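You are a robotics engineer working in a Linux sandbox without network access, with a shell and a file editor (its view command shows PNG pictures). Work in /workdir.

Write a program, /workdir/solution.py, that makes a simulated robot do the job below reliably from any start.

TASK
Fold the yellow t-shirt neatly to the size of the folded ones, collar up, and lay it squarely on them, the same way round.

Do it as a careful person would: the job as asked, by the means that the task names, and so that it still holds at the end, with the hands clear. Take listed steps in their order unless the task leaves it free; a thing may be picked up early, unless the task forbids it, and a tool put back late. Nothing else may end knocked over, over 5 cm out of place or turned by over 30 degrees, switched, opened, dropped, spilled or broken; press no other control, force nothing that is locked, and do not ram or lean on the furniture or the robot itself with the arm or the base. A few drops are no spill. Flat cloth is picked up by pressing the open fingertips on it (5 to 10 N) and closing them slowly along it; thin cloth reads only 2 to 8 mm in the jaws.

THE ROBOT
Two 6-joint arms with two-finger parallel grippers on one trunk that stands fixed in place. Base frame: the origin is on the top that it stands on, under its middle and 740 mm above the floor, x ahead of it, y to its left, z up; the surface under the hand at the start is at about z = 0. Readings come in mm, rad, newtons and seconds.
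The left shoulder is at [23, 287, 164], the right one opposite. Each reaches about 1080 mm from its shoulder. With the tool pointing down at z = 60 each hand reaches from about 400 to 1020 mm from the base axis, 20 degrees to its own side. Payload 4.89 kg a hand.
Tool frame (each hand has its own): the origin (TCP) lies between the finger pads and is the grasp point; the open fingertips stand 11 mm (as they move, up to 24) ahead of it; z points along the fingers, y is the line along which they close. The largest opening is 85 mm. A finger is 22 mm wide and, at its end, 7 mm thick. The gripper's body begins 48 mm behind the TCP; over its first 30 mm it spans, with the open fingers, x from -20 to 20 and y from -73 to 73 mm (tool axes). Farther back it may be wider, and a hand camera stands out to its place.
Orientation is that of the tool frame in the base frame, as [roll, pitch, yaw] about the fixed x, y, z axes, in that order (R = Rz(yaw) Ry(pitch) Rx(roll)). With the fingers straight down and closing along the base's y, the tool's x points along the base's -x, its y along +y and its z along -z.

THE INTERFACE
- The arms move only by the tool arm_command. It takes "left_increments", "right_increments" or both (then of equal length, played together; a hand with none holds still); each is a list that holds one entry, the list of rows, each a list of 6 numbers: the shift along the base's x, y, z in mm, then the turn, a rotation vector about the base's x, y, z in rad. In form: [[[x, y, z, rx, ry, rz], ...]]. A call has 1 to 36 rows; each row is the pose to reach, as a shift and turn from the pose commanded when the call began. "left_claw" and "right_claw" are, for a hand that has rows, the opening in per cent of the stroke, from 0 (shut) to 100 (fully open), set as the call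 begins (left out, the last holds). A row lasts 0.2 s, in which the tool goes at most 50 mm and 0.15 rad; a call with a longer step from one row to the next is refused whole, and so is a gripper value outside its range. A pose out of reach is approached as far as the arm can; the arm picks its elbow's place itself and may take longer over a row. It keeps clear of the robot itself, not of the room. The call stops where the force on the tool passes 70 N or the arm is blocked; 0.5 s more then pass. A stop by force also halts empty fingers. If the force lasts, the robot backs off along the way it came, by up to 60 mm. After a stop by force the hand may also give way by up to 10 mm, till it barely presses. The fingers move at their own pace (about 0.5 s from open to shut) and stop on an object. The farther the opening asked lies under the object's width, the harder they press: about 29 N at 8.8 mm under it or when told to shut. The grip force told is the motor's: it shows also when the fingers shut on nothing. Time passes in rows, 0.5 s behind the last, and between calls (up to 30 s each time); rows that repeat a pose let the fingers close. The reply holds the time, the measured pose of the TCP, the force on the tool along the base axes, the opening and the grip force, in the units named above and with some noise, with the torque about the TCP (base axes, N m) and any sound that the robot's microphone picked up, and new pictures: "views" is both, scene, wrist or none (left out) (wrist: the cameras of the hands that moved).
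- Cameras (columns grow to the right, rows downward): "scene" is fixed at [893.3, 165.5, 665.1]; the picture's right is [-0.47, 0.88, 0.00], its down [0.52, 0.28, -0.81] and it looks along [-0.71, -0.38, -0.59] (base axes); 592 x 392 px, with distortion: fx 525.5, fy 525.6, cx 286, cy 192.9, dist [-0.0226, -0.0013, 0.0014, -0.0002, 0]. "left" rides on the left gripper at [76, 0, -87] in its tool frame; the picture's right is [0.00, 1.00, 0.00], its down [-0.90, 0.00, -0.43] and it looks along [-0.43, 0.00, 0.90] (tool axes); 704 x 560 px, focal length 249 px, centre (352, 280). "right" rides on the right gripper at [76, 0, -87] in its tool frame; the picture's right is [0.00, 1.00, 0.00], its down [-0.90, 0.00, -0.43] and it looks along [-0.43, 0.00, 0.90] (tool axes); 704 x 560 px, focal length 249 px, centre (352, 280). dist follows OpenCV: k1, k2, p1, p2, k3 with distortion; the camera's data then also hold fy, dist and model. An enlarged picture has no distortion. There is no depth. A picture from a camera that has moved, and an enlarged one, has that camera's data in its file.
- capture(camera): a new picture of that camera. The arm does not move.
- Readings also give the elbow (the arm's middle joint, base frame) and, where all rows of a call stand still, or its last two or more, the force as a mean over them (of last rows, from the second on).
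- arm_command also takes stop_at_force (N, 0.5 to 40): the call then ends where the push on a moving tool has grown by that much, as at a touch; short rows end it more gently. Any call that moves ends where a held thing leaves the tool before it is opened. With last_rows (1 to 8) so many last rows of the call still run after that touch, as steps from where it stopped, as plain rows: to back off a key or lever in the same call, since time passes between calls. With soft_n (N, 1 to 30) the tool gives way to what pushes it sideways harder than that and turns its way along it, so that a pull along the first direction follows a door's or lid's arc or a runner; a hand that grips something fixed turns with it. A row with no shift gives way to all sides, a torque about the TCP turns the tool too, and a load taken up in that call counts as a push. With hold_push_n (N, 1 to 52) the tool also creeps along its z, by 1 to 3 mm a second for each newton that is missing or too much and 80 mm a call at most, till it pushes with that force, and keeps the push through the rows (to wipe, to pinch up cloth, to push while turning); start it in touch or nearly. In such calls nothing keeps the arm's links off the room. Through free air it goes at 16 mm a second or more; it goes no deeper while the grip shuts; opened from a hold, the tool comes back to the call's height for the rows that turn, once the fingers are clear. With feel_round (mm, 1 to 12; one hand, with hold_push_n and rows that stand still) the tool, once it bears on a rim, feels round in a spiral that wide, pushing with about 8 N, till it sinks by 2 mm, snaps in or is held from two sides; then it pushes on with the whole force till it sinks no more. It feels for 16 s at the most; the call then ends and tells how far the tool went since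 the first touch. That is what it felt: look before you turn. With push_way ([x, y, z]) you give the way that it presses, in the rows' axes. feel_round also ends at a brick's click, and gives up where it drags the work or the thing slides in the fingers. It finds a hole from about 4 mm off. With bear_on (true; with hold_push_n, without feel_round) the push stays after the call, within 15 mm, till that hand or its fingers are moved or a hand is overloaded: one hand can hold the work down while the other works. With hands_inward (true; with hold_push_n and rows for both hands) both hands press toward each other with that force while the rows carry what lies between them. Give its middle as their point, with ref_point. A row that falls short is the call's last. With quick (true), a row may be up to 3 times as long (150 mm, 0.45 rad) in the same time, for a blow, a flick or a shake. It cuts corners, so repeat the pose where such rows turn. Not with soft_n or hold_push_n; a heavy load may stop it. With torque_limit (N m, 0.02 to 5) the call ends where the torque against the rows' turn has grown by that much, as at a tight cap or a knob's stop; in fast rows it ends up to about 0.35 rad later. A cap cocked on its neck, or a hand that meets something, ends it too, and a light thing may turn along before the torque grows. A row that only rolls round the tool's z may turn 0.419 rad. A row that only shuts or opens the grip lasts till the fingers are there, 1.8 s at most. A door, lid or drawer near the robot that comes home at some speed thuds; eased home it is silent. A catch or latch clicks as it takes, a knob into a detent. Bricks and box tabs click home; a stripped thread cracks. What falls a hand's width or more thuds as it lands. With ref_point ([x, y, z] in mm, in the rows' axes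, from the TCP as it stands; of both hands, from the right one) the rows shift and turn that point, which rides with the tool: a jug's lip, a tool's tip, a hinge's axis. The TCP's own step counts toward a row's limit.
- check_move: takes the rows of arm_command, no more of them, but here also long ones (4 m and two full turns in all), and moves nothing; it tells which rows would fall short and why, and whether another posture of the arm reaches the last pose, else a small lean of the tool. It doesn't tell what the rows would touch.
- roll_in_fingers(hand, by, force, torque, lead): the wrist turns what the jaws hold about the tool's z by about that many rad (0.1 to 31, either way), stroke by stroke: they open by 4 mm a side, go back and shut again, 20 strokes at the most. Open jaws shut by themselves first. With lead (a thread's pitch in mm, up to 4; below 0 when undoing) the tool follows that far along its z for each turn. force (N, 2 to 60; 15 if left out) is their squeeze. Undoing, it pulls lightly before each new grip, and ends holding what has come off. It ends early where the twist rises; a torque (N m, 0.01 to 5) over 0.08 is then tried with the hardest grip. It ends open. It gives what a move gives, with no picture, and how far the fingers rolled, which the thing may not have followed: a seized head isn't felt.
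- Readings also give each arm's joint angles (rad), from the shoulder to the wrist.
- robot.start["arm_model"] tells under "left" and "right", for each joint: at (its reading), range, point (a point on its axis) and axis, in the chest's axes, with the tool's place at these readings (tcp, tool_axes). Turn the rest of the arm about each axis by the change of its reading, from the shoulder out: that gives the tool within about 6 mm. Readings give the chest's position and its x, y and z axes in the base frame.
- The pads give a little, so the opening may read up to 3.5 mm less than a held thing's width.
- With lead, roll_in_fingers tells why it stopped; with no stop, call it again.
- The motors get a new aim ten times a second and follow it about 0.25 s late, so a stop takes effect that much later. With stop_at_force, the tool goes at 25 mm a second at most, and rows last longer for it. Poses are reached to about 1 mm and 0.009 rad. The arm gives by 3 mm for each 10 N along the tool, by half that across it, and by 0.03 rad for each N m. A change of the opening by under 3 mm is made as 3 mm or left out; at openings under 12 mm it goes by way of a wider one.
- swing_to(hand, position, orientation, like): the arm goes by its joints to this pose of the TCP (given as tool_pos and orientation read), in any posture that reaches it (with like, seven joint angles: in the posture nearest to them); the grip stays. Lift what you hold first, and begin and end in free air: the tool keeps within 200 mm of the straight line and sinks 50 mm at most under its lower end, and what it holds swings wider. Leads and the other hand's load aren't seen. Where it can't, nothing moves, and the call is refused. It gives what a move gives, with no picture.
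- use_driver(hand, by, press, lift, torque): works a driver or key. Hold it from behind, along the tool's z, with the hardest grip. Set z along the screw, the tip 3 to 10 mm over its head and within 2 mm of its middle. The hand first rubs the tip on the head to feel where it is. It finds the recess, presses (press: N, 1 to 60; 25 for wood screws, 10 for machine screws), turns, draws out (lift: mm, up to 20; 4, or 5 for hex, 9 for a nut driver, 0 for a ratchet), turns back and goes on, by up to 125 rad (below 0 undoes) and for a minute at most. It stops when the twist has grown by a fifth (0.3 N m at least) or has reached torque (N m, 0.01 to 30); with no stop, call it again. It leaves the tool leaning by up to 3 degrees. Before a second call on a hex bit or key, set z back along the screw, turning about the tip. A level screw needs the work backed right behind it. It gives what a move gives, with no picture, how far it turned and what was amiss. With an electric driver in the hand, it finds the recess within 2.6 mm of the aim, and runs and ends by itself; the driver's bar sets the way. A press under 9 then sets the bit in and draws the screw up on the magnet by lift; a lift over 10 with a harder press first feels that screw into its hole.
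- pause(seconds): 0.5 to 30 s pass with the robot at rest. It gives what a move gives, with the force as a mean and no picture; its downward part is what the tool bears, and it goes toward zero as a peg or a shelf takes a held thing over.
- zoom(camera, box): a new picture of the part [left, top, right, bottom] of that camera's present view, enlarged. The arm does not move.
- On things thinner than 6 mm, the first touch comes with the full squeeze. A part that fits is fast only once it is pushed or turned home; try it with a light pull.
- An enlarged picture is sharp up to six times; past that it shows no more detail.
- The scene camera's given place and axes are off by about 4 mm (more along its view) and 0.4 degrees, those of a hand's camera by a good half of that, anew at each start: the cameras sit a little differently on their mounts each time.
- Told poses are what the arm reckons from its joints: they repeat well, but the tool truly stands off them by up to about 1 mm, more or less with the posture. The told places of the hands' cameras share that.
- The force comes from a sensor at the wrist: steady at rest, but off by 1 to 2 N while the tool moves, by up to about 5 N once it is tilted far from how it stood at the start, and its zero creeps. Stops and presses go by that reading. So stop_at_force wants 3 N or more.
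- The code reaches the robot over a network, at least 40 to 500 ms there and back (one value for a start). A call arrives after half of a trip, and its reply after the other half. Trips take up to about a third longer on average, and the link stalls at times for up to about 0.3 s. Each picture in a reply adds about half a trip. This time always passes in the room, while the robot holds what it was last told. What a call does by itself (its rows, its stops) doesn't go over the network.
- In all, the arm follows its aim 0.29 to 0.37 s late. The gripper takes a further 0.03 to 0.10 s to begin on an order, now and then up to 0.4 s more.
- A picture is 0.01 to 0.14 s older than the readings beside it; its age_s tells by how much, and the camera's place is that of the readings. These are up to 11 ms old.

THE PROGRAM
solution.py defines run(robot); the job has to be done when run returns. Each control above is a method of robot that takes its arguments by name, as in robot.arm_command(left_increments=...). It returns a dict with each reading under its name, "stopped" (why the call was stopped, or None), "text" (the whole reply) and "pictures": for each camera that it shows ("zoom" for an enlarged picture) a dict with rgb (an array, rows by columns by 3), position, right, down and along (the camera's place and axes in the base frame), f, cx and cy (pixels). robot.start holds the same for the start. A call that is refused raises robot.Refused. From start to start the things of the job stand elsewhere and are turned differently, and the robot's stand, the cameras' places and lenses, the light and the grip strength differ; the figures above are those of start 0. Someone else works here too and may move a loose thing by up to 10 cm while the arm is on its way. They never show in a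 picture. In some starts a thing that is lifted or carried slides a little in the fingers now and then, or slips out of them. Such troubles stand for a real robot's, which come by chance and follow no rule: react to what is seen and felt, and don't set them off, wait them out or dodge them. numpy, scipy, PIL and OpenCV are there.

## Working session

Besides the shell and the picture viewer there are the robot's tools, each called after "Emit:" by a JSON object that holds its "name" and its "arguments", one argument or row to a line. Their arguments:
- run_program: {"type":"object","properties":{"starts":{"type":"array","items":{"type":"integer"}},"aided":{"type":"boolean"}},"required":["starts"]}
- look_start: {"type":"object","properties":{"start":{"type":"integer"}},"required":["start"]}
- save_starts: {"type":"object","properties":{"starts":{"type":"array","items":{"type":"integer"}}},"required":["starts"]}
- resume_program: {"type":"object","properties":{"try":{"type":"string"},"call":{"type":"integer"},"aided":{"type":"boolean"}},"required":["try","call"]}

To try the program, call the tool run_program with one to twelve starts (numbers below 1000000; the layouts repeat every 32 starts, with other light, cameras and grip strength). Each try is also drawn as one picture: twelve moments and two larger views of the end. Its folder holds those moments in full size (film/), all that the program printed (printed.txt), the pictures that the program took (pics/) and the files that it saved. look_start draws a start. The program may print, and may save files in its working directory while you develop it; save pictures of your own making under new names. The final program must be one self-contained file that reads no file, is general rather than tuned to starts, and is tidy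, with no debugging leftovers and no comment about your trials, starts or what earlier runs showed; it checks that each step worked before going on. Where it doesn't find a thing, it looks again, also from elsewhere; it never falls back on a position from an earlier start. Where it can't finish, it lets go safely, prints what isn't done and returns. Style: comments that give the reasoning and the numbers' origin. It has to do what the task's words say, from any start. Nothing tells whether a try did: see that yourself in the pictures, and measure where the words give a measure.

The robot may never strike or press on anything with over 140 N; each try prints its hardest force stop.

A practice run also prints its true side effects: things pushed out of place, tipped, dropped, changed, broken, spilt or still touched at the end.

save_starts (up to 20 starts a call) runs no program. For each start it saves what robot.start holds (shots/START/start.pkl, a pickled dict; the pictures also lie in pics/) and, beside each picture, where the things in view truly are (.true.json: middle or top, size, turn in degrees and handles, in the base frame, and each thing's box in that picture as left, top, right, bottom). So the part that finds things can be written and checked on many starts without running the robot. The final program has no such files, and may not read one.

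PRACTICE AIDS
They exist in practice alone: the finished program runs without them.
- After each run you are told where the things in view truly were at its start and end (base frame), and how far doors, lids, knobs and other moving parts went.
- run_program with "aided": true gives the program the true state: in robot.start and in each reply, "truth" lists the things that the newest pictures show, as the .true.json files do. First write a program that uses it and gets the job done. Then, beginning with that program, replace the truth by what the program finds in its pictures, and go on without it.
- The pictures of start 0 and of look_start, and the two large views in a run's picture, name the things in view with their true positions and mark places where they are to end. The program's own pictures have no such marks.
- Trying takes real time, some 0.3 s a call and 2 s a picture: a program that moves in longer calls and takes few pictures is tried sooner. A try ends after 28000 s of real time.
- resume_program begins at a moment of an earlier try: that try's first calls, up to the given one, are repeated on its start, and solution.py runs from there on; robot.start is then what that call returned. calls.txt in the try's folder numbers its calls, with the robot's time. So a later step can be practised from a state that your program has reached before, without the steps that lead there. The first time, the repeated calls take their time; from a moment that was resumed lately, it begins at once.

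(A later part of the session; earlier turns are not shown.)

```bash
cd /workdir; cat src/p4_job.py | head -420
```

```text
# ---------------------------------------------------------------- handling the cloth

AWKWARD = 1.15  # the most that Planner.awkwardness may be for a move to be worth planning
TURNS = np.radians(np.arange(0, 360, 15))
HEAPED = 80000.0  # a shirt that covers fewer mm2 than this, of 133 000, shows no usable outline
CLEAN_NECK = 2.8  # mm by which the outline of a collar that lies out may differ from the pattern
LENGTH = 425.0  # from the neck points to the hem, once the shirt has hung from its shoulders


def lean_to(way, degrees):
    """The lean that tips the gripper's body toward a way, so that the fingers trail."""
    return np.radians(degrees) * across(unit(way))


class Grip:
    """A place to pinch, the heading along which the fingers close, and the cloth's top there."""

    def __init__(self, xy, closing, top=6.0, floor=0.0, tilt=(0.0, 0.0), twist=0.0):
        self.xy, self.top, self.floor, self.tilt = np.asarray(xy), top, floor, tilt
        self.yaw, self.twist = closing + twist - np.pi / 2, twist

    def approach(self):
        return [Pose(at(self.xy, self.floor + self.top + 70), self.yaw, wish=self.tilt),
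                Pose(at(self.xy, self.floor + self.top + 10), self.yaw, "level", self.tilt),
                Pose(at(self.xy, self.floor + 3), self.yaw, "level", self.tilt)]


class Station:
    """A place for two hands that hold cloth between them: at v in a frame, either side of its axis."""

    def __init__(self, frame, v, z, span, wish=(0.0, 0.0), toe=0.0):
        self.frame, self.v, self.z, self.span, self.wish, self.toe = frame, v, z, span, wish, toe

    def bearing(self, side):
        """The heading from the right hand to the left one, if that is on this side of the frame."""
        return wrap(heading(side * self.frame.side) - np.pi / 2)

    def poses(self, side, yaws):
        """yaws: those of the hands when the line between them runs along y."""
        return {hand: Pose(at(self.frame.place((sign * self.span / 2, self.v)), self.z),
                           yaws[hand] + self.bearing(side) + sign * self.toe, wish=self.wish)
                for hand, sign in zip(HANDS, (side, -side))}


def frame_of(grips):
    """The frame midway between two grips, the first of which is on its positive side."""
    return Frame((grips[0].xy + grips[1].xy) / 2, heading(grips[0].xy - grips[1].xy) - np.pi / 2)


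def carrying(grips, stations, first=0):
    """The ways that take two grips through stations, for each way of sharing them between the hands."""
    for side in (1, -1):
        held = dict(zip(HANDS, grips[::side]))
        bearing = Station(frame_of(grips), 0, 0, 0).bearing(side)
        yaws = {hand: grip.yaw - grip.twist - bearing for hand, grip in held.items()}
        poses = [station.poses(side, yaws) for station in stations]
        ways = {hand: held[hand].approach()[first:] + [pair[hand] for pair in poses] for hand in HANDS}
        if not crossed(ways):
            yield ways


def sharing(tracks):
    """Each way of giving one or two tracks to the hands."""
    options = (dict(zip(hands, tracks)) for hands in itertools.permutations(HANDS, len(tracks)))
    return [ways for ways in options if not crossed(ways)]


def folding(grip, target, height, lean):
    """The track that turns a flap over. Its arch is lower than a half circle, so that the flap
    stays slack and does not lift the cloth under it."""
    way = target - grip.xy
    return grip.approach() + [
        Pose(at(grip.xy + way * (1 - np.cos(turn)) / 2,
                3 + (height - 3) * turn / np.pi + 0.38 * np.linalg.norm(way) * np.sin(turn)),
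             grip.yaw, wish=lean_to(way, lean * turn / np.pi))
        for turn in np.radians([30, 60, 90, 120, 150, 180])]


def laying(frame, v, span, hang, drag):
    """Stations that lay a hanging cloth out with its held edge at v. Going down at 45 degrees pays
    it out as fast as it lands. The drag that pulls out the last wrinkles is over at a height of
    75 mm, before a part that droops ahead of the hands reaches the table and could be run over."""
    places = [(hang + drag + 20, hang + 35), (hang / 2 + drag, hang / 2 + 20), (20, 75), (0, 10)]
    return [Station(frame, v + ahead, z, span) for ahead, z in places]


class Job:
    def __init__(self, robot):
        self.room = Room(robot.start)
        self.hands = Hands(robot, self.room.walls)
        self.planner = self.hands.planner
        self.eyes = Eyes(self.hands, self.room)
        self.spot = None  # where the shirt is thought to be
        self.goals = []  # (guessed cost, frame) of the places where it may be folded
        self.fold_costs = {}
        self.two_handed = TUNE['two']

    def find_pile(self):
        """Its widest outline is halfway up the top shirt."""
        pile = self.room.pile
        self.room.pile = Pile(self.eyes.look(pile and pile.centre, teal, PILE_TOP - 10))

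    def find_shirt(self, height=4):
        shape = self.eyes.look(self.spot, yellow, height)
        self.spot = (shape.outline.min(0) + shape.outline.max(0)) / 2
        return shape

    # ---- single moves

    def follow(self, ways, **options):
        """A move that has to run to its end, with the cloth still in every hand that had it."""
        holding = [hand for hand in ways if self.hands.holds(hand)]
        stopped = self.hands.move(ways, **options)
        if stopped or not all(map(self.hands.holds, holding)):
            raise Trouble(f"a move went wrong: {stopped or 'the cloth slipped out'}")

    def carry_on(self, ways, **options):
        """A move that goes on if the cloth slips out of a hand: what the other one holds is best
        laid down as planned, and the next picture shows what is left to do."""
        while True:
            holding = sum(map(self.hands.holds, ways))
            stopped = self.hands.move(ways, **options)
            if not stopped:
                return
            self.hands.stay(ways, 2)
            if sum(map(self.hands.holds, ways)) == holding:
                raise Trouble(f"a move went wrong: {stopped}")
            hand, way = next(iter(ways.items()))
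            passed = np.argmin([np.linalg.norm(pose.tip - self.hands.pose(hand).tip) for pose in way])
            ways = {hand: way[min(passed + 1, len(way) - 1):] for hand, way in ways.items()}

    def pinch(self, plan, opening, thick=False):
        """Press the open fingertips on the cloth and shut them. Returns whether all hands hold it."""
        hands = list(plan.ways)
        self.hands.travel({hand: plan.ways[hand][1] if hand in hands else parked(hand) for hand in HANDS})
        self.follow(plan.part(1, 1), opening=opening)
        self.hands.move(plan.part(2, 2), step=6, **({"stop_at_force": 5} if thick else {}))
        if thick:
            self.hands.stay(hands, 3, hold_push_n=8)
        self.hands.stay(hands, opening=0, hold_push_n=7)
        if all(map(self.hands.holds, hands)):
            return True
        self.hands.stay(hands, opening=opening)
        return False

    def let_go(self, hands, opening=26, sweep=None):
        """Open, and brush the ridge that the pinch made over in the direction of sweep."""
        self.hands.stay(hands, opening=opening)
        if sweep is not None:
            poses = {hand: self.hands.pose(hand) for hand in hands}
            ways = {hand: [Pose(p.tip + at(30 * unit(sweep), 6), p.yaw, wish=p.lean)]
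                    for hand, p in poses.items()}
            if self.hands.plan(ways).gap >= LEAST_GAP:
                self.hands.move(ways, step=15)

    def stretch(self, span):
        """Draw the hands apart until the cloth is taut, at most to span. Returns their distance."""
        left, right = (self.hands.pose(hand) for hand in HANDS)
        middle, half = (left.tip + right.tip) / 2, span / 2 * unit(left.tip - right.tip)
        self.hands.move({"left": [Pose(middle + half, left.yaw, wish=left.lean)],
                         "right": [Pose(middle - half, right.yaw, wish=right.lean)]},
                        step=6, stop_at_force=3)
        return np.linalg.norm(self.hands.pose("left").tip - self.hands.pose("right").tip)

    def put_down(self):
        """After a mishap: trail whatever is still held down onto free table and let it go."""
        holding = [hand for hand in HANDS if self.hands.holds(hand)]
        try:
            if holding:
                poses = {hand: self.hands.pose(hand) for hand in holding}
                self.spot = self.goals[0][1].place((0, 200))
                shift = self.spot - np.mean([pose.tip[:2] for pose in poses.values()], 0)
                for hand in set(HANDS) - set(holding):
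                    self.hands.move({hand: [parked(hand)]}, opening=40)
                self.hands.move({hand: [Pose(at(p.tip[:2] + shift / 2, max(p.tip[2], 150)), p.yaw),
                                        Pose(at(p.tip[:2] + shift, 60), p.yaw)]
                                 for hand, p in poses.items()})
        except Trouble:
            pass
        self.hands.stay(HANDS, opening=40)

    # ---- spreading the shirt out

    def folds_in(self, frame):
        """The options for each of the three folds, with the shirt lying face down in this frame."""
        sides = [[self.side_track(frame, side, uv) for uv in ((side * 205, 135), (side * 140, LENGTH - 18))]
                 for side in (1, -1)]
        return [self.halving_tracks(frame, [(60, LENGTH - 12), (-60, LENGTH - 12)])] + sides

    def fold_cost(self, frame):
        """How hard it is for the arms to finish the job from there; infinite if they cannot."""
        if frame not in self.fold_costs:
            costs = []
            edge = Frame(frame.place((0, self.room.pile.length)), frame.angle)
            for tracks in self.folds_in(frame) + [None]:
                plan = self.planner.best_plan(sharing(tracks)) if tracks else self.carrying_plan(edge, 125 * self.two_handed)
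                costs.append(plan.cost if plan else np.inf)
                if not plan:
                    break
            self.fold_costs[frame] = (max(costs) + np.mean(costs)) / 2
        return self.fold_costs[frame]

    def choose_goals(self):
        """Places for the folds, each with a guess at its cost."""
        facing = self.room.pile.frame.angle + np.pi
        angles = [angle for angle in TURNS if abs(wrap(angle - facing)) < np.radians(115) or not self.two_handed]
        self.goals = []
        for frame in self.room.places(PATTERN * (1, LENGTH / 405), angles, overlap=15):
            guess = 0
            for tracks in self.folds_in(frame):
                if guess < AWKWARD:
                    guess = max(guess, self.planner.awkwardness(sharing([t[2::6] for t in tracks]), AWKWARD))
            if guess < AWKWARD:
                self.goals.append((guess, frame))
        if not self.goals:
            raise Trouble("there is no room to fold the shirt")
        self.goals.sort(key=lambda goal: goal[0])

    def lay_out(self, grips, choices, v, span, hang, drag, for_folding=False):
        """Lift the shirt by two grips, stretch it and lay it out in the cheapest frame within reach.
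        choices: (cost, frame) pairs. Returns the frame, or None if none is within reach."""
        start, width = frame_of(grips), np.linalg.norm(grips[0].xy - grips[1].xy)

        def trial(cost, frame):
            stations = laying(frame, v, span, hang, drag)
            sheet = frame.place([(u, stations[0].v) for u in range(-150, 151, 30)])
            near_post = 0.01 * max(30 - self.room.from_posts(sheet).min(), 0)
            yield cost + near_post, None
            guess = self.planner.awkwardness(carrying(grips, [stations[0], stations[-1]], first=2), AWKWARD)
            yield cost + near_post + guess if guess < AWKWARD else np.inf, None
            # Full plans come out dearer than guesses, by some 0.3 each.
            if for_folding:
                cost = self.fold_cost(frame) - 0.3
                yield cost + near_post + guess, None
            stations[:0] = [Station(start, 0, max(grip.floor for grip in grips) + 130, width),
                            Station(frame, stations[0].v, stations[0].z, width)]
            plan = self.planner.best_plan(carrying(grips, stations), together=[4])
            if plan:
                yield cost + near_post + plan.cost - 0.3, (plan, frame)

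        plan, frame = cheapest([trial(*choice) for choice in choices]) or (None, None)
        if plan:
            note("lay", cost=plan.cost, fold=self.fold_costs.get(frame), angle=np.degrees(frame.angle), at=frame.origin)
        if plan and self.pinch(plan, 30, thick=any(grip.floor for grip in grips)):
            self.carry_on(plan.part(3, 4))
            slack = span - (self.stretch(span + 8) - 8)
            ways = plan.part(6)
            for left, right in zip(ways["left"], ways["right"]):
                inward = slack / 2 * unit(right.tip - left.tip)
                left.tip, right.tip = left.tip + inward, right.tip - inward
            self.carry_on(ways, step=40)
            self.let_go(HANDS)
            self.spot = frame.place((0, v + hang / 2))
            if for_folding:
                self.fold_costs[frame] += 0.5
        return frame

    def lay_by_ends(self, shape):
        """Tips that lie far apart and low are mostly corners of the shirt rather than folds, and
        hanging from them it falls open. It is laid out along the table, away from the pile."""
        tips = shape.tips()
        heights = self.eyes.heights(shape) if shape.area < HEAPED else np.zeros(len(shape.points))
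        high = [heights[np.linalg.norm(shape.points - tip, axis=1) < 65].mean() for tip in tips]
        pairs = sorted(itertools.combinations(range(len(tips)), 2), key=lambda pair: (
            6 * (high[pair[0]] + high[pair[1]]) - np.linalg.norm(tips[pair[0]] - tips[pair[1]])))
        note("tips", tips=tips, high=np.array(high), pair=pairs[0])
        towards_pile = np.pi / 2 * np.sign(self.room.pile.centre[1])
        outline = np.array([[-205, 0], [205, 0], [205, 80], [110, 320], [-110, 320], [-205, 80]])
        choices = [(0.6 * abs(wrap(frame.angle - towards_pile)), frame)
                   for frame in self.room.places(outline, TURNS, overlap=10)]
        for pair in pairs[:4]:
            ends = tips[list(pair)]
            # The bulk of the shirt is to trail, so that the side that was up stays up.
            if across(ends[0] - ends[1]) @ (shape.centre - ends[0]) > 0:
                ends = ends[::-1]
            spots = [end + 15 * unit(shape.centre - end) for end in ends]
            # The fingers close along the line between the ends, unless something is in the way.
            options = []
            for twists in itertools.product(np.radians([0, -35, 35, -70, 70]), repeat=2):
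                grips = [Grip(xy, heading(ends[0] - ends[1]), 30, PILE_TOP * (self.room.pile.distance(xy) < 5), twist=twist)
                         for xy, twist in zip(spots, twists)]
                cost = self.planner.awkwardness(sharing([grip.approach()[2:] for grip in grips]), AWKWARD)
                if cost < AWKWARD:
                    options.append((cost + TUNE['twist'] * np.abs(twists).sum(), grips, twists))
            span = max(420, np.linalg.norm(ends[0] - ends[1]) + 10)
            for cost, grips, twists in sorted(options, key=lambda option: option[0])[:4]:
                note("ends", cost=cost, twists=np.degrees(twists))
                if self.lay_out(grips, choices, 0, span, 345, 10):
                    return
        raise Trouble("the shirt lies out of the arms' reach")

    def lay_by_shoulders(self, shape, frame, turn_over):
        """Hanging from its shoulders the shirt straightens out. It goes to a place for folding, or
        else is turned toward one as far as the arms can. Returns its new frame, or None."""
        SHOULDER = TUNE['shoulder']
        grips, v = [], np.interp(SHOULDER, *HALF_PATTERN[:7].T)
        # The face that leads on the way down ends underneath, so swapped hands turn the shirt over.
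        for side in (-1, 1) if turn_over else (1, -1):
            spot, inward = shape.nearest(frame.place((side * SHOULDER, v)))
            grips.append(Grip(spot + 13 * inward, heading(across(inward))))
        move = v, 2 * SHOULDER + 10, LENGTH - v - 25, 30
        laid = self.lay_out(grips, self.goals, *move, for_folding=True)
        if laid:
            return laid
        now, wanted = frame_of(grips).angle, self.goals[0][1].angle
        angles = [a for a in TURNS if turn_over or abs(wrap(a - wanted)) < abs(wrap(now - wanted))]
        outline = np.clip(PATTERN, (-180, 0), (180, 330))
        return self.lay_out(grips, [(abs(wrap(place.angle - wanted)), place)
                                    for place in self.room.places(outline, angles, overlap=10)], *move)

    def lay_by_hem(self, shape, frame):
        """Hanging upside down, the shirt unrolls a collar or shoulder that was tucked under it."""
        local, grips = frame.local(shape.outline), []
        for side in (-1, 1):
            corner = local[(local @ (side, 1)).argmax()]
            if np.linalg.norm(corner - (side * 150, LENGTH - 20)) > 90:
                return None
            grips.append(Grip(frame.place(corner - (side * 17, 14)), frame.angle + np.pi / 2))
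        choices = [(cost, Frame(goal.place((0, LENGTH)), goal.angle + np.pi)) for cost, goal in self.goals]
        return self.lay_out(grips, choices, 14, 290, LENGTH - 30, 30)

    def spread(self):
        """Work on the shirt until it lies flat and face down. Returns its silhouette and frame."""
        laid = None  # the frame, if it has just been laid from its shoulders
        for _ in range(TUNE["spreads"]):
            shape = self.find_shirt()
            fit = fit_shirt(shape)
            frame, misfit = on_neck(shape, fit.frame)
            note("spread", score=fit.score, area=shape.area, misfit=misfit, print=shape.print_area, at=frame.origin, angle=np.degrees(frame.angle))
            face_up, neck_out = shape.print_area > 100, misfit < CLEAN_NECK
            if shape.area > HEAPED:
                if neck_out and not face_up and lies_flat(shape, frame):
                    if self.fold_cost(on_axis(shape, frame)) < np.inf:
                        return shape, frame
                if laid and not neck_out and self.lay_by_hem(shape, laid):
                    laid = None
                    continue
                if neck_out or (misfit < 7 and not laid and not face_up):
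                    laid = self.lay_by_shoulders(shape, frame if neck_out else fit.frame, face_up)
                    if laid:
                        continue
            self.lay_by_ends(shape)
            laid = None
        raise Trouble("the shirt does not come to lie flat")

    # ---- folding

    def side_track(self, frame, side, uv, height=15):
        """The pinch gathers cloth and the bend uses some, which brings the fold 7 mm farther in."""
        mirror = side * (2 * np.interp(uv[1], (127, 407), TUNE['widths'][side < 0::2]) + 14) - uv[0]
        return folding(Grip(frame.place(uv), frame.angle + np.pi / 2, 8),
                       frame.place((mirror, uv[1])), height, TUNE["side_lean"])

    def fold_sides(self, shape, frame):
        """Fold each side over onto the back, by its sleeve and its hem corner, until nothing of
        it sticks out. Returns the silhouette and frame of the strip."""
        frame, half = on_axis(shape, frame), self.room.pile.width / 2
        for side, height in ((1, 15), (-1, 22)):
            for attempt in range(4):
                local, spots = frame.local(shape.outline) * (side, 1), []
                upper, lower = local[local[:, 1] < 250], local[local[:, 1] >= 250]
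                if upper[:, 0].max() > half + 24:
                    spots.append(upper[upper[:, 0] > upper[:, 0].max() - 2].mean(0) + (-17, 3))
                if lower[:, 0].max() > half + 24:
                    out = lower[lower[:, 0] > half + 18]
                    v = out[(out @ (1, 1)).argmax(), 1] - 18
                    spots.append(((side * shape.ends(frame, v=v)).max() - 12, v))
                note("side", side=side, spots=np.array(spots))
                if not spots:
                    break
                tracks = [self.side_track(frame, side, (side * u, v), height) for u, v in spots]
                plan = (self.planner.best_plan(sharing(tracks)) if len(tracks) == 1 or np.linalg.norm(
                    tracks[0][0].tip - tracks[1][0].tip) > 120 else None) or self.planner.best_plan(sharing(tracks[:1]))
                if attempt == 3 or not plan:
                    raise Trouble("a side cannot be folded in")
                if self.pinch(plan, 26):
                    self.carry_on(plan.part(3), step=32)
                    self.let_go(list(plan.ways), sweep=-side * frame.side)
                shape = self.find_shirt(8)
                moved, misfit = on_neck(shape, frame)
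                note("neck", misfit=misfit, shift=frame.local(moved.origin))
                # The neck is found to about 4 mm; more than that, and the fold has dragged the shirt.
                if misfit < CLEAN_NECK and np.linalg.norm(moved.origin - frame.origin) > 7:
                    hem = frame.place((0, LENGTH))
                    frame = Frame(moved.origin, heading(hem - moved.origin))
        return shape, frame

    # ---- onto the pile

    def halving_tracks(self, frame, spots):
        return [folding(Grip(frame.place((u, v)), frame.angle, 20), frame.place((u, 2 * TUNE["fold"] + 10 - v)), 24, 35)
                for u, v in spots]

    def halve(self, shape, frame):
        """Fold the hem over to the shoulders. The fingers take the flaps with it. Returns the frame."""
        for _ in range(3):
            frame = centred(shape, frame)
            length = np.mean([shape.ends(frame, u=u)[1] for u in (-50, 0, 50)])
            note("strip", length=length, widths=np.array([shape.ends(frame, v=v) for v in (60, 150, 250, 380)]))
            spots = [(u, shape.ends(frame, u=u)[1] - 12) for u in shape.ends(frame, v=length - 28)[::-1] + (-20, 20)]
            plan = self.planner.best_plan(sharing(self.halving_tracks(frame, spots)))
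            if not plan:
                break
            if self.pinch(plan, 30, thick=True):
                self.follow(plan.part(3), step=32)
                self.let_go(HANDS, sweep=-frame.down)
                self.spot = frame.place((0, 110))
                return frame
            shape = self.find_shirt(8)
        raise Trouble("the hem cannot be taken")

    def carrying_plan(self, edge, span):
        """The plan that lifts the package by its folded edge, where the frame `edge` begins, and
        lays it on the pile, collar first. With a span of 0 one hand does that."""
        pile, (inset, _, tilt) = self.room.pile, TUNE["pack"]
        back = Frame(pile.frame.origin, pile.frame.angle + np.pi)
        start, hang = Frame(edge.place((0, -inset)), edge.angle), pile.length - 20
        wish, high, toe = lean_to(pile.frame.down, TUNE["end_lean"]), PILE_TOP + hang + 40, np.radians(TUNE["toe"])
        hang_wish = lean_to(pile.frame.down, TUNE["hang_lean"])
        grips = [Grip(start.place((side * span / 2, 0)), edge.angle + TUNE["spine"] * (span == 0), 35, tilt=lean_to(edge.down, tilt))
```

```bash
cd /workdir; sed -n 420,520p src/p4_job.py; cat dev/tune.py; cat dev/dev2.py; cat dev/all.sh; ps aux | grep fake.py
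```

```text
        grips = [Grip(start.place((side * span / 2, 0)), edge.angle + TUNE["spine"] * (span == 0), 35, tilt=lean_to(edge.down, tilt))
                 for side in (1, -1)]
        for touch in (8, 25):
            stations = [Station(start, -40, 130, span), Station(start, -100, high, span, toe=toe),
                        Station(back, -touch - 60, high, span, hang_wish, toe), Station(back, -touch, high - 35, span, hang_wish, toe),
                        Station(back, -touch - hang / 2, PILE_TOP + hang / 2 + 20, span, wish / 2, toe / 2),
                        Station(back, 22 - pile.length, PILE_TOP + 22, span, wish),
                        Station(back, -8 - pile.length, PILE_TOP + 34, span, wish),
                        Station(back, -20 - pile.length, PILE_TOP + 100, span, wish / 2)]
            if span:
                options = carrying(grips, stations)
            else:
                options = [{"left" if pile.centre[1] > 0 else "right": grips[0].approach() + [
                    Pose(at(s.frame.place((0, s.v)), s.z), grips[0].yaw + wrap(s.frame.angle - edge.angle), wish=s.wish)
                    for s in stations]}]
            plan = self.planner.best_plan(options, together=[5])
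            if plan:
                return plan
        return None

    def stack(self, frame):
        """Carry the package to the pile."""
        for _ in range(3):
            shape = self.find_shirt(15).hull()
            ends = [shape.ends(frame, u=u)[1] for u in (55, -55)]
            sides = shape.ends(frame, v=min(ends) - 30)
            note("package", ends=np.array(ends), top=shape.ends(frame, u=0)[0], u=np.array([shape.ends(frame, v=v) for v in (60, 120, min(ends) - 30)]))
            edge = Frame(frame.place((sides.mean(), np.mean(ends) - 2)), frame.angle - np.arctan2(ends[0] - ends[1], 110) / 2)
            spans = [np.ptp(sides) - TUNE["margin"], 110] * self.two_handed + [0]
            plan = next(filter(None, (self.carrying_plan(edge, span) for span in spans)), None)
            if not plan:
                break
            if self.pinch(plan, TUNE["pack"][1], thick=True):
                self.follow(plan.part(3, 6), step=40, views="scene")
                self.follow(plan.part(7, 8), step=30)
                self.spot = self.room.pile.centre
                self.hands.stay(plan.ways, opening=26)
                self.follow(plan.part(9), step=20)
                return
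        raise Trouble("the folded shirt cannot be taken")

    def neat(self):
        pile = self.room.pile
        shape = self.find_shirt(PILE_TOP + 14)
        hull = shape.hull()
        local = pile.frame.local(shape.outline)
        off = np.r_[local.min(0) - (-pile.width / 2, 0), local.max(0) - (pile.width / 2, pile.length)]
        note("result", off=off, u=np.array([hull.ends(pile.frame, v=v) for v in (50, 110, 190)]), fill=100 * hull.area / np.prod(np.ptp(local, axis=0)), print=shape.print_area)
        return np.abs(off).max() < 20


def centred(shape, frame):
    """The frame moved sideways and turned so that it runs down the middle of a strip."""
    top, bottom = (np.mean([shape.ends(frame, v=v + step) for step in (-10, 0, 10)]) for v in (65, 365))
    return Frame(frame.place((top - (bottom - top) * 65 / 300, 0)), frame.angle + np.arctan2(bottom - top, 300))


def on_axis(shape, frame):
    """The frame turned so that it runs from the neck to the middle of the hem."""
    hem = np.mean([shape.ends(frame, v=v) for v in (320, 340, 360)])
    return Frame(frame.origin, frame.angle + np.arctan2(hem, 340))


def lies_flat(shape, frame):
    """Flat, the shirt covers 133 000 mm2, with both sleeves out and both hem corners in place."""
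    if shape.area < 124000 or shape.ends(frame, u=0)[1] < LENGTH - 22:
        return False
    frame = on_axis(shape, frame)
    spots = [(side * u, v) for side in (1, -1) for u, v in ((175, 120), (120, 385))]
    return sample(shape.depth, frame.place(spots)).min() > 0


def run(robot):
    job = Job(robot)
    job.find_pile()
    note("room", table=job.room.table, pile=job.room.pile.centre, angle=np.degrees(job.room.pile.frame.angle), size=np.array([job.room.pile.width, job.room.pile.length]))
    job.choose_goals()
    note("goals", n=len(job.goals), best=np.array([[c * 100, np.degrees(f.angle), *f.place((0, 207))] for c, f in job.goals[:3]]))
    try:
        frame = job.halve(*job.fold_sides(*job.spread()))
        job.find_pile()
        job.stack(frame)
        job.neat()
    except Trouble as why:
        print("not done:", why)
        note("trouble", why=why)
        job.put_down()
        job.find_shirt()
TUNE=dict(spreads=5,twist=0.3,side_lean=15,shoulder=150,end_lean=35,hang_lean=0,widths=(82,74,77,77),fold=222,pack=(12,50,15),margin=40,toe=0,spine=0,two=True)
VARS={23:dict(two=False)}
# ---- development only
import time,json,sys
LOG=open('log.txt','a')
def log(*a):
    print(*a,file=LOG,flush=True)
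def note(tag,**k):
    f=lambda v: np.round(v).astype(int).tolist() if isinstance(v,np.ndarray) else round(float(v),1) if isinstance(v,(float,np.floating)) else v
    log('@',tag,' '.join(f'{a}={f(b)}' for a,b in k.items()),f'cpu={time.process_time()-CPU0:.0f}')
CPU0=time.process_time()
class Spy:
    def __init__(s,robot):
        s._r=robot; s.start=robot.start; s.Refused=robot.Refused; s.n=0; s.t0=time.time()
    def __getattr__(s,name):
        f=getattr(s._r,name)
        def call(**a):
            t=time.time(); r=f(**a); s.n+=1
            hs=[h for h in HANDS if h+'_increments' in a]
            n=len(a[hs[0]+'_increments'][0]) if hs else 0
            ex={k.replace('left_',''):(round(v) if isinstance(v,float) else v) for k,v in a.items() if 'increments' not in k and k not in('box','right_claw')}
            log(f"  #{s.n} {name[:4]} {n}r {ex} real {time.time()-t:.0f}/{time.time()-s.t0:.0f} t {r.get('time_s')}",*[f"| {h[0]} {np.round(r[h+'_tool_pos']).astype(int).tolist()} F{np.round(r[h+'_force']).astype(int).tolist()} o{r[h+'_opening']}" for h in hs],(r.get('stopped') or '')[:130])
            if r.get('pictures') and r.get('truth'): log('   TRUTH',s.n,json.dumps([t for t in r['truth'] if 'blue' not in t['name']]))
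            return r
        return call
_bp=Planner.best_plan
def _best_plan(self,options,together=()):
    p=_bp(self,options,together)
    if {sys._getframe(i).f_code.co_name for i in (1,2)}&{'trial','fold_cost','<module>','ev'}: pass
    elif p: note('plan',gap=p.gap,cost=p.cost,yaw=np.degrees([[w[p.given[3]].yaw,w[-1].yaw] for w in p.ways.values()]),end=np.array([w[-1].tip for w in p.ways.values()]),lean=np.degrees([w[-1].lean for w in p.ways.values()]))
    else: note('noplan')
    return p
Planner.best_plan=_best_plan
_mv=Hands.move
def _move(self,ways,*a,**k):
    try: return _mv(self,ways,*a,**k)
    except Trouble:
        f=lambda p:(np.round(p.tip).astype(int).tolist(),round(np.degrees(p.yaw)),None if p.lean is None or isinstance(p.lean,str) else np.degrees(p.lean).round().astype(int).tolist())
        log('@ noroom',round(self.plan(ways).gap),{h:f(self.pose(h)) for h in HANDS},'->',{h:[f(p) for p in w[-2:]] for h,w in ways.items()}); raise
Hands.move=_move
_run=run
def run(robot):
    import traceback
    p=robot.start['pictures'].get('scene')
    k=None
    if p is not None:
        k=min(SCENES,key=lambda k:np.linalg.norm(np.subtract(SCENES[k],p['position'])))
        if np.linalg.norm(np.subtract(SCENES[k],p['position']))<1: TUNE.update(VARS.get(k,{}))
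    log('variant',k,TUNE)
    try: _run(Spy(robot))
    except Exception as e:
        log(traceback.format_exc()); print('EXC',repr(e)[:100])
cd /workdir; export OMP_NUM_THREADS=1 OPENBLAS_NUM_THREADS=1
(python3 dev/fake.py $(seq 0 2 31) "$@" > tmp/all0.txt 2>&1 & python3 dev/fake.py $(seq 1 2 31) "$@" > tmp/all1.txt 2>&1; wait); cat tmp/all0.txt tmp/all1.txt | sort -n | cut -c1-190
agent    11848  0.0  0.0   4320  2656 ?        S    04:21   0:00 grep fake.py
```

```bash
cd /workdir; cat src/p2_see.py src/p3_room.py
```

```text
# ---------------------------------------------------------------- seeing

CELL = 2.0  # mm for each pixel of a top view
CORNER = np.array([-120.0, -900.0])  # the top view covers all of the table that a hand can reach
GRID = CORNER + CELL * np.stack(np.meshgrid(np.arange(460), np.arange(900), indexing="ij"), -1)


def project(picture, points):
    """Pixels of points in the base frame; NaN for those that the camera cannot show."""
    rays = np.asarray(points, float) - picture["position"]
    depth = rays @ picture["along"]
    depth = np.where(depth > 1, depth, np.nan)
    x, y = rays @ picture["right"] / depth, rays @ picture["down"] / depth
    if picture.get("dist") is not None:
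        k1, k2, p1, p2, k3 = picture["dist"]
        r2 = np.where(x * x + y * y < 1.5, x * x + y * y, np.nan)
        gain = 1 + r2 * (k1 + r2 * (k2 + r2 * k3))
        x, y = (x * gain + 2 * p1 * x * y + p2 * (r2 + 2 * x * x),
                y * gain + 2 * p2 * x * y + p1 * (r2 + 2 * y * y))
    return np.stack([picture["cx"] + picture["f"] * x,
                     picture["cy"] + picture.get("fy", picture["f"]) * y], -1)


def top_view(picture, height, rows=None, box=...):
    """The picture's first rows as seen straight from above, true to scale at this height, and
    where that view is valid."""
    pixels = project(picture, np.insert(GRID[box], 2, height, axis=-1))
    pixels = np.nan_to_num(pixels, nan=-9.0).astype(np.float32)
    rgb = cv2.GaussianBlur(np.asarray(picture["rgb"], np.float32)[:rows], (0, 0), 0.7)
    seen = (pixels >= 0).all(-1) & (pixels <= np.array(rgb.shape[1::-1]) - 1).all(-1)
    return cv2.remap(rgb, pixels[..., 0], pixels[..., 1], cv2.INTER_LINEAR), seen


def sample(image, points):
    cells = (np.asarray(points, float) - CORNER) / CELL
    flat = ndimage.map_coordinates(image, cells.reshape(-1, 2).T, order=1, mode="nearest")
    return flat.reshape(cells.shape[:-1])


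def largest(mask):
    labels, count = ndimage.label(ndimage.binary_opening(mask))
    if not count:
        return np.zeros_like(mask)
    return ndimage.binary_fill_holes(labels == np.bincount(labels[labels > 0]).argmax())


def yellow(rgb):
    """The shirt has under half as much blue as green, table tops 0.6 and more even in the shade.
    Brown wood is told apart by its red."""
    red, green, blue = np.moveaxis(rgb, -1, 0)
    return (blue < 0.57 * green - 2) & (green > 15) & (red < 1.45 * green) & (red > 0.85 * green)


def teal(rgb):
    """The folded shirt on top has hardly any red; the robot's blue caps have 0.6 of their green."""
    red, green, blue = np.moveaxis(rgb, -1, 0)
    return (red < 0.45 * green) & (green > 0.65 * blue) & (green > 10)


def printed(rgb):
    """The red and the blue of the print, which is on the shirt's front only."""
    red, green, blue = np.moveaxis(rgb, -1, 0)
    return (red > 1.8 * green + 5) | (blue > 1.3 * red + 5)


def relief(pictures, mask):
    """The cloth's height at each cell of a mask: that at which two pictures of it, taken from
    different places, show the same grain."""
    box = ndimage.find_objects(mask.astype(int))[0]
    weight = ndimage.binary_erosion(mask)[box].astype(np.float32)

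    def blur(image, size):
        return (cv2.GaussianBlur(image * weight, (0, 0), size)
                / np.maximum(cv2.GaussianBlur(weight, (0, 0), size), 1e-3))

    levels, likeness = np.arange(0, 80, 4.0), []
    for level in levels:
        lights = [np.log(top_view(picture, level, box=box)[0].sum(-1) + 5) for picture in pictures]
        a, b = (light - blur(light, 2.5) for light in lights)
        likeness.append(blur(a * b, 4) / np.sqrt(blur(a * a, 4) * blur(b * b, 4) + 1e-12))
    return levels[np.argmax(likeness, 0)][mask[box]]


def find_rim(views, axis, sign, beyond):
    """Where the table ends along an axis, or None: the nearest straight line farther out than
    `beyond` along which the pale top turns dark."""
    dark = looked = 0
    for rgb, seen in views:
        light = rgb.sum(-1)
        pale = seen & (rgb.min(-1) > 0.55 * rgb.max(-1))
        inner = ndimage.binary_erosion(pale, iterations=2)
        valid = ndimage.binary_erosion(seen, iterations=3)
        valid &= np.roll(inner, 5 * sign, axis) & np.roll(inner, 9 * sign, axis)
        valid &= ~ndimage.binary_dilation(seen & (rgb.min(-1) < 0.3 * rgb.max(-1)), iterations=2)
        darkest = ndimage.minimum_filter1d(light, 3, axis)
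        dark += (valid & (darkest < 0.72 * np.roll(light, 5 * sign, axis))).sum(1 - axis)
        looked += valid.sum(1 - axis)
    places = CORNER[axis] + CELL * np.arange(len(dark))
    found = places[(dark > 0.7 * looked) & (dark * CELL > 80) & (sign * places > beyond)]
    return sign * (sign * found).min() if len(found) else None


class Frame:
    """A place and direction on the table: v runs along `down`, u across it."""

    def __init__(self, origin, angle):
        self.origin, self.angle = np.asarray(origin, float), float(angle)
        self.down = direction(angle)
        self.side = across(self.down)

    def place(self, uv):
        return self.origin + np.asarray(uv, float) @ np.array([self.side, self.down])

    def local(self, xy):
        return (np.asarray(xy, float) - self.origin) @ np.array([self.side, self.down]).T


class Shape:
    """A silhouette on the table."""

    def __init__(self, mask, rgb=None):
        self.mask = mask
        if rgb is not None:
            self.print_area = (printed(rgb) & (ndimage.distance_transform_edt(mask) > 3)).sum() * CELL ** 2
        self.area = mask.sum() * CELL ** 2
        self.points = GRID[mask]
        self.centre = self.points.mean(0)
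        contours, _ = cv2.findContours(mask.astype(np.uint8), cv2.RETR_EXTERNAL, cv2.CHAIN_APPROX_NONE)
        self.outline = CORNER + CELL * max(contours, key=len)[:, 0, ::-1]
        inside, outside = ndimage.distance_transform_edt(mask), ndimage.distance_transform_edt(~mask)
        self.depth = ndimage.gaussian_filter(CELL * np.where(mask, inside - 0.5, 0.5 - outside), 0.8)

    def hull(self):
        """The silhouette with its bays filled, such as the one that the print makes at a fold."""
        corners = cv2.convexHull(np.argwhere(self.mask)[:, ::-1])
        return Shape(cv2.fillConvexPoly(np.zeros(self.mask.shape, np.uint8), corners, 1) > 0)

    def outward(self, points):
        """The outline's outward normal at or near these points."""
        slope = np.stack([sample(self.depth, points - step) - sample(self.depth, points + step)
                          for step in 4 * np.eye(2)], -1)
        return slope / np.maximum(np.linalg.norm(slope, axis=-1, keepdims=True), 1e-6)

    def tips(self):
        """The points of the outline that stand farther from the middle than their neighbours."""
        reach = ndimage.gaussian_filter1d(np.linalg.norm(self.outline - self.centre, axis=1), 2, mode="wrap")
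        return self.outline[reach == ndimage.maximum_filter1d(reach, 25, mode="wrap")]

    def nearest(self, point):
        """The outline's nearest point, and its inward normal averaged over a finger's width."""
        spot = self.outline[np.linalg.norm(self.outline - point, axis=1).argmin()]
        around = self.outline[np.linalg.norm(self.outline - spot, axis=1) < 15]
        return spot, -unit(self.outward(around).mean(0))

    def ends(self, frame, u=None, v=None):
        """Where the shape begins and ends on the line at this u, or at this v, in a frame."""
        local = frame.local(self.outline)
        axis, place = (0, u) if v is None else (1, v)
        hits = local[np.abs(local[:, axis] - place) < 2.5, 1 - axis]
        if not len(hits):
            raise Trouble("the shirt does not lie where it should")
        return np.array([hits.min(), hits.max()])


# Half the outline of the shirt lying flat, in mm: u across, v down from the neck points. It runs
# from the back of the neck over the shoulder, round the sleeve and down the side to the hem.
HALF_PATTERN = np.array([[0, 15], [20, 13], [38, 7], [51, 0], [62, 9], [142, 48], [246, 124],
                         [186, 203], [152, 187], [153, 405], [0, 405]], float)
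PATTERN = np.r_[HALF_PATTERN, HALF_PATTERN[-2::-1] * (-1, 1)]


def spaced(line, step):
    """Points at even steps along a line, and the normals to its right."""
    run = np.r_[0, np.cumsum(np.linalg.norm(np.diff(line, axis=0), axis=1))]
    marks = np.arange(step / 2, run[-1], step)
    points, ahead, behind = (np.stack([np.interp(marks + d, run, c) for c in line.T], 1)
                             for d in (0, 3, -3))
    along = ahead - behind
    return points, -across(along.T).T / np.linalg.norm(along, axis=1, keepdims=True)


EDGE_STEP = 7.0
EDGE, EDGE_NORMALS = spaced(PATTERN, EDGE_STEP)
# Any fold makes a straight edge too, so the straight sides and the hem count for less.
EDGE_WEIGHTS = np.where(EDGE[:, 1] > 230, 0.5, 1.0)


class Fit:
    """The pattern laid over a silhouette, and the parts of its edge that the outline follows."""

    def __init__(self, shape, frame):
        self.shape = shape
        for tolerance in (8.0, 5.0, 4.0, 4.0):
            self.frame = frame
            points = frame.place(EDGE)
            depth, outward = sample(shape.depth, points), shape.outward(points)
            facing = (outward * (frame.place(EDGE_NORMALS) - frame.origin)).sum(1)
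            self.match = np.exp(-(depth / tolerance) ** 2) * (facing > 0.85)
            # One Gauss-Newton step for shift and turn; the small diagonal holds what nothing fixes.
            centre = frame.place((0, 150))
            jacobian = np.c_[outward, (across((points - centre).T).T * outward).sum(1) / 200]
            weighted = jacobian.T * self.match
            step = np.linalg.solve(weighted @ jacobian + 0.5 * np.eye(3), weighted @ depth)
            angle = frame.angle + step[2] / 200
            frame = Frame(centre + step[:2] - 150 * direction(angle), angle)
        pattern = PATTERN.astype(np.float32)
        spots = self.frame.local(shape.points[::25])
        self.outside = shape.area * np.mean(
            [cv2.pointPolygonTest(pattern, tuple(spot), True) < -10 for spot in spots])
        self.score = EDGE_STEP * (self.match * EDGE_WEIGHTS).sum() - self.outside / 150

    def follows(self, uv, within):
        """The share of the pattern's edge near a point that is found in the outline."""
        return self.match[np.linalg.norm(EDGE - uv, axis=1) < within].mean()


def fit_shirt(shape):
    """The best place for the pattern. Each pair of edge points that face the same way votes."""
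    rim = shape.outline[::3]
    rim_normals, peaks = shape.outward(rim), []
    for angle in np.radians(np.arange(0, 360, 3)):
        frame = Frame((0, 0), angle)
        i, k = np.nonzero(frame.place(EDGE_NORMALS) @ rim_normals.T > 0.96)
        cells = ((rim[k] - frame.place(EDGE[i] - (0, 150)) - shape.centre) / 5 + 50).astype(int)
        near = ((cells >= 0) & (cells < 100)).all(1)
        votes = np.bincount(cells[near] @ (100, 1), EDGE_WEIGHTS[i][near], 10000).reshape(100, 100)
        votes = cv2.GaussianBlur(votes, (0, 0), 0.8)
        cell = np.array(np.unravel_index(votes.argmax(), votes.shape))
        peaks.append((votes.max(), shape.centre + 5 * (cell - 49.5) - 150 * frame.down, angle))
    peaks.sort(key=lambda peak: -peak[0])
    return max((Fit(shape, Frame(*peak[1:])) for peak in peaks[:30]), key=lambda fit: fit.score)


def on_neck(shape, frame):
    """The frame moved so that the neckline, with its two points, lies where the pattern has it."""
    local = frame.local(shape.outline)
    us, best = np.arange(-68, 69, 2.0), (np.inf, 0, 0)
    tops = np.array([local[np.abs(local[:, 0] - u) < 1.5, 1].min(initial=999)
                     for u in np.arange(-108, 109, 2.0)])
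    for first in range(41):
        offsets = tops[first:first + len(us)] - np.interp(np.abs(us), *HALF_PATTERN[:6].T)
        slant = np.polyval(np.polyfit(us, offsets, 1), us)
        best = min(best, ((offsets - slant).std(), 2 * first - 40, offsets.mean()))
    misfit, u, v = best
    return Frame(frame.place((u, v)), frame.angle), misfit


# ---------------------------------------------------------------- the room

PILE_TOP = 42.0  # two folded shirts of 21 mm
CLEAR_ROWS = 312  # below this row a hand camera sees its own fingers
LOOK_BOX = [162, 10, 542, CLEAR_ROWS]  # from LOOK_HEIGHT it shows 650 by 700 mm of the table
LOOK_HEIGHT, LOOK_LEAN, CAMERA_BEHIND = 500.0, (0.0, 0.1), 64.0
POSTS = np.array([[0, 0, 65], [60, 420, 85], [60, -420, 85]])  # the mast's and the arms' feet


class Pile:
    """The top folded shirt. Its frame begins at the collar end and runs to the folded edge."""

    def __init__(self, shape):
        self.centre, size, angle = cv2.minAreaRect(shape.outline.astype(np.float32))
        self.centre = np.array(self.centre)
        # The colour test loses about 3 mm all round, where the edge curves into shadow.
        self.width, self.length = min(size) + 6, max(size) + 6
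        angle = np.radians(angle) + np.pi / 2 * (size[1] > size[0])
        # Of the collar end only the two neck points reach the rectangle.
        v = (shape.points - self.centre) @ direction(angle)
        angle += np.pi * ((v > max(size) / 2 - 14).sum() < (v < 14 - max(size) / 2).sum())
        self.frame = Frame(self.centre - self.length / 2 * direction(angle), angle)

    def distance(self, points):
        local = np.abs(self.frame.local(points) - (0, self.length / 2))
        return (local - (self.width / 2, self.length / 2)).max(-1)


class Room:
    """The table's bounds (least and greatest x, y), the walls, and the pile."""

    def __init__(self, start):
        # Until a rim is seen, only the room that the robot itself takes up counts as free.
        self.table = np.array([[-220.0, -520.0], [650.0, 520.0]])
        self.walls = self.table.copy()
        self.pile = None
        self.measure([start["pictures"][hand] for hand in HANDS])

    def measure(self, pictures, open_ends=False):
        """Find the rims. With open_ends the pictures cover both ends, so no rim means none near."""
        views = [top_view(picture, 0, CLEAR_ROWS) for picture in pictures]
        front = find_rim(views, 0, 1, 300)
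        if front:
            self.table[1, 0] = front
            # The hands start as far out as 650 mm, so a nearer rim can have no wall behind it.
            self.walls[1, 0] = front if front > 650 else 2000
        views = [(rgb, seen & (GRID[..., 0] < self.table[1, 0] - 6)) for rgb, seen in views]
        for end, sign in enumerate((-1, 1)):
            side = find_rim(views, 1, sign, 480)
            if side or open_ends:
                self.table[end, 1] = self.walls[end, 1] = side or 900 * sign

    @staticmethod
    def from_posts(points):
        return (np.linalg.norm(points[:, None] - POSTS[:, :2], axis=2) - POSTS[:, 2]).min(1)

    def free(self, points):
        """How far (mm) each point is inside the free part of the table."""
        return np.min([(points - self.table[0]).min(1), (self.table[1] - points).min(1),
                       self.from_posts(points), self.pile.distance(points) - 20], 0)

    def places(self, outline, angles, overlap=0.0):
        """Frames in which an outline lies on free table, well out from the robot."""
        rim, _ = spaced(np.r_[outline, outline[:1]], 20)
        for angle in angles:
            turned = Frame((0, 0), angle).place(np.r_[rim, outline])
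            x = min(self.table[1, 0] - 6 - turned[:, 0].max(), 400 - turned[:, 0].mean())
            for y in np.arange(-300, 301, 25) - turned[:, 1].mean():
                if self.free(turned + (x, y)).min() >= -overlap:
                    yield Frame((x, y), angle)


class Eyes:
    """Takes pictures from straight above, with the other hand out of the way."""

    def __init__(self, hands, room):
        self.hands, self.room = hands, room

    def over(self, xy):
        """The pose with the camera above a place, or as near to that as the room allows."""
        tip = np.clip((xy[0] + CAMERA_BEHIND, xy[1]), self.room.walls[0] + 110, self.room.walls[1] - 110)
        return Pose((max(tip[0], 260), tip[1], LOOK_HEIGHT), 0, wish=LOOK_LEAN)

    def search(self, colour):
        """Roughly where the largest patch of a colour is, looking from several places."""
        for x, spread in ((370, 230), (300, 380), (420, 130)):
            self.hands.travel({"left": self.over((x, spread)), "right": self.over((x, -spread))})
            pictures = [self.hands.robot.capture(camera=hand)["pictures"][hand] for hand in HANDS]
            self.room.measure(pictures, open_ends=True)
            self.hands.planner.known.clear()
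            views = [top_view(picture, 25, CLEAR_ROWS) for picture in pictures]
            mask = max((largest(colour(rgb) & seen & self._on_table()) for rgb, seen in views), key=np.sum)
            if mask.sum() * CELL ** 2 > 8000:
                return GRID[mask].mean(0)
        raise Trouble("a shirt is nowhere to be seen")

    def _on_table(self):
        return ((GRID > self.room.table[0]) & (GRID < self.room.table[1] + 30)).all(-1)

    def _picture(self, hand, xy):
        other = other_than(hand)
        self.hands.travel({hand: self.over(xy), other: parked(other)})
        return self.hands.robot.zoom(camera=hand, box=LOOK_BOX)["pictures"]["zoom"]

    def heights(self, shape):
        """The heights of a shape's points. One camera takes both views, so its errors cancel."""
        hand = "left" if shape.centre[1] > 0 else "right"
        return relief([self._picture(hand, shape.centre + (0, y)) for y in (-80, 80)], shape.mask)

    def glance(self, colour, height):
        """Where either hand's camera sees a colour from where it is now, and where they can see."""
        views = [top_view(self.hands.robot.capture(camera=hand)["pictures"][hand], height) for hand in HANDS]
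        return (np.any([colour(rgb) & seen for rgb, seen in views], 0),
                np.any([seen for _, seen in views], 0))

    def look(self, centre, colour, height):
        """The whole silhouette of the thing of this colour, expected near centre."""
        for _ in range(4):
            if centre is None:
                centre = self.search(colour)
            rgb, seen = top_view(self._picture("left" if centre[1] > 0 else "right", centre), height)
            mask = largest(colour(rgb) & seen & self._on_table())
            if mask.sum() * CELL ** 2 < 8000:
                centre = None
                continue
            shape = Shape(mask, rgb)
            cut_off = (ndimage.binary_dilation(mask, iterations=2) & ~seen).any()
            # Seen aslant, a raised edge would seem to lie farther out than it does.
            if not cut_off and np.linalg.norm(shape.centre - centre) < 110:
                return shape
            centre = (shape.outline.min(0) + shape.outline.max(0)) / 2
        raise Trouble("a shirt cannot be seen whole")
```

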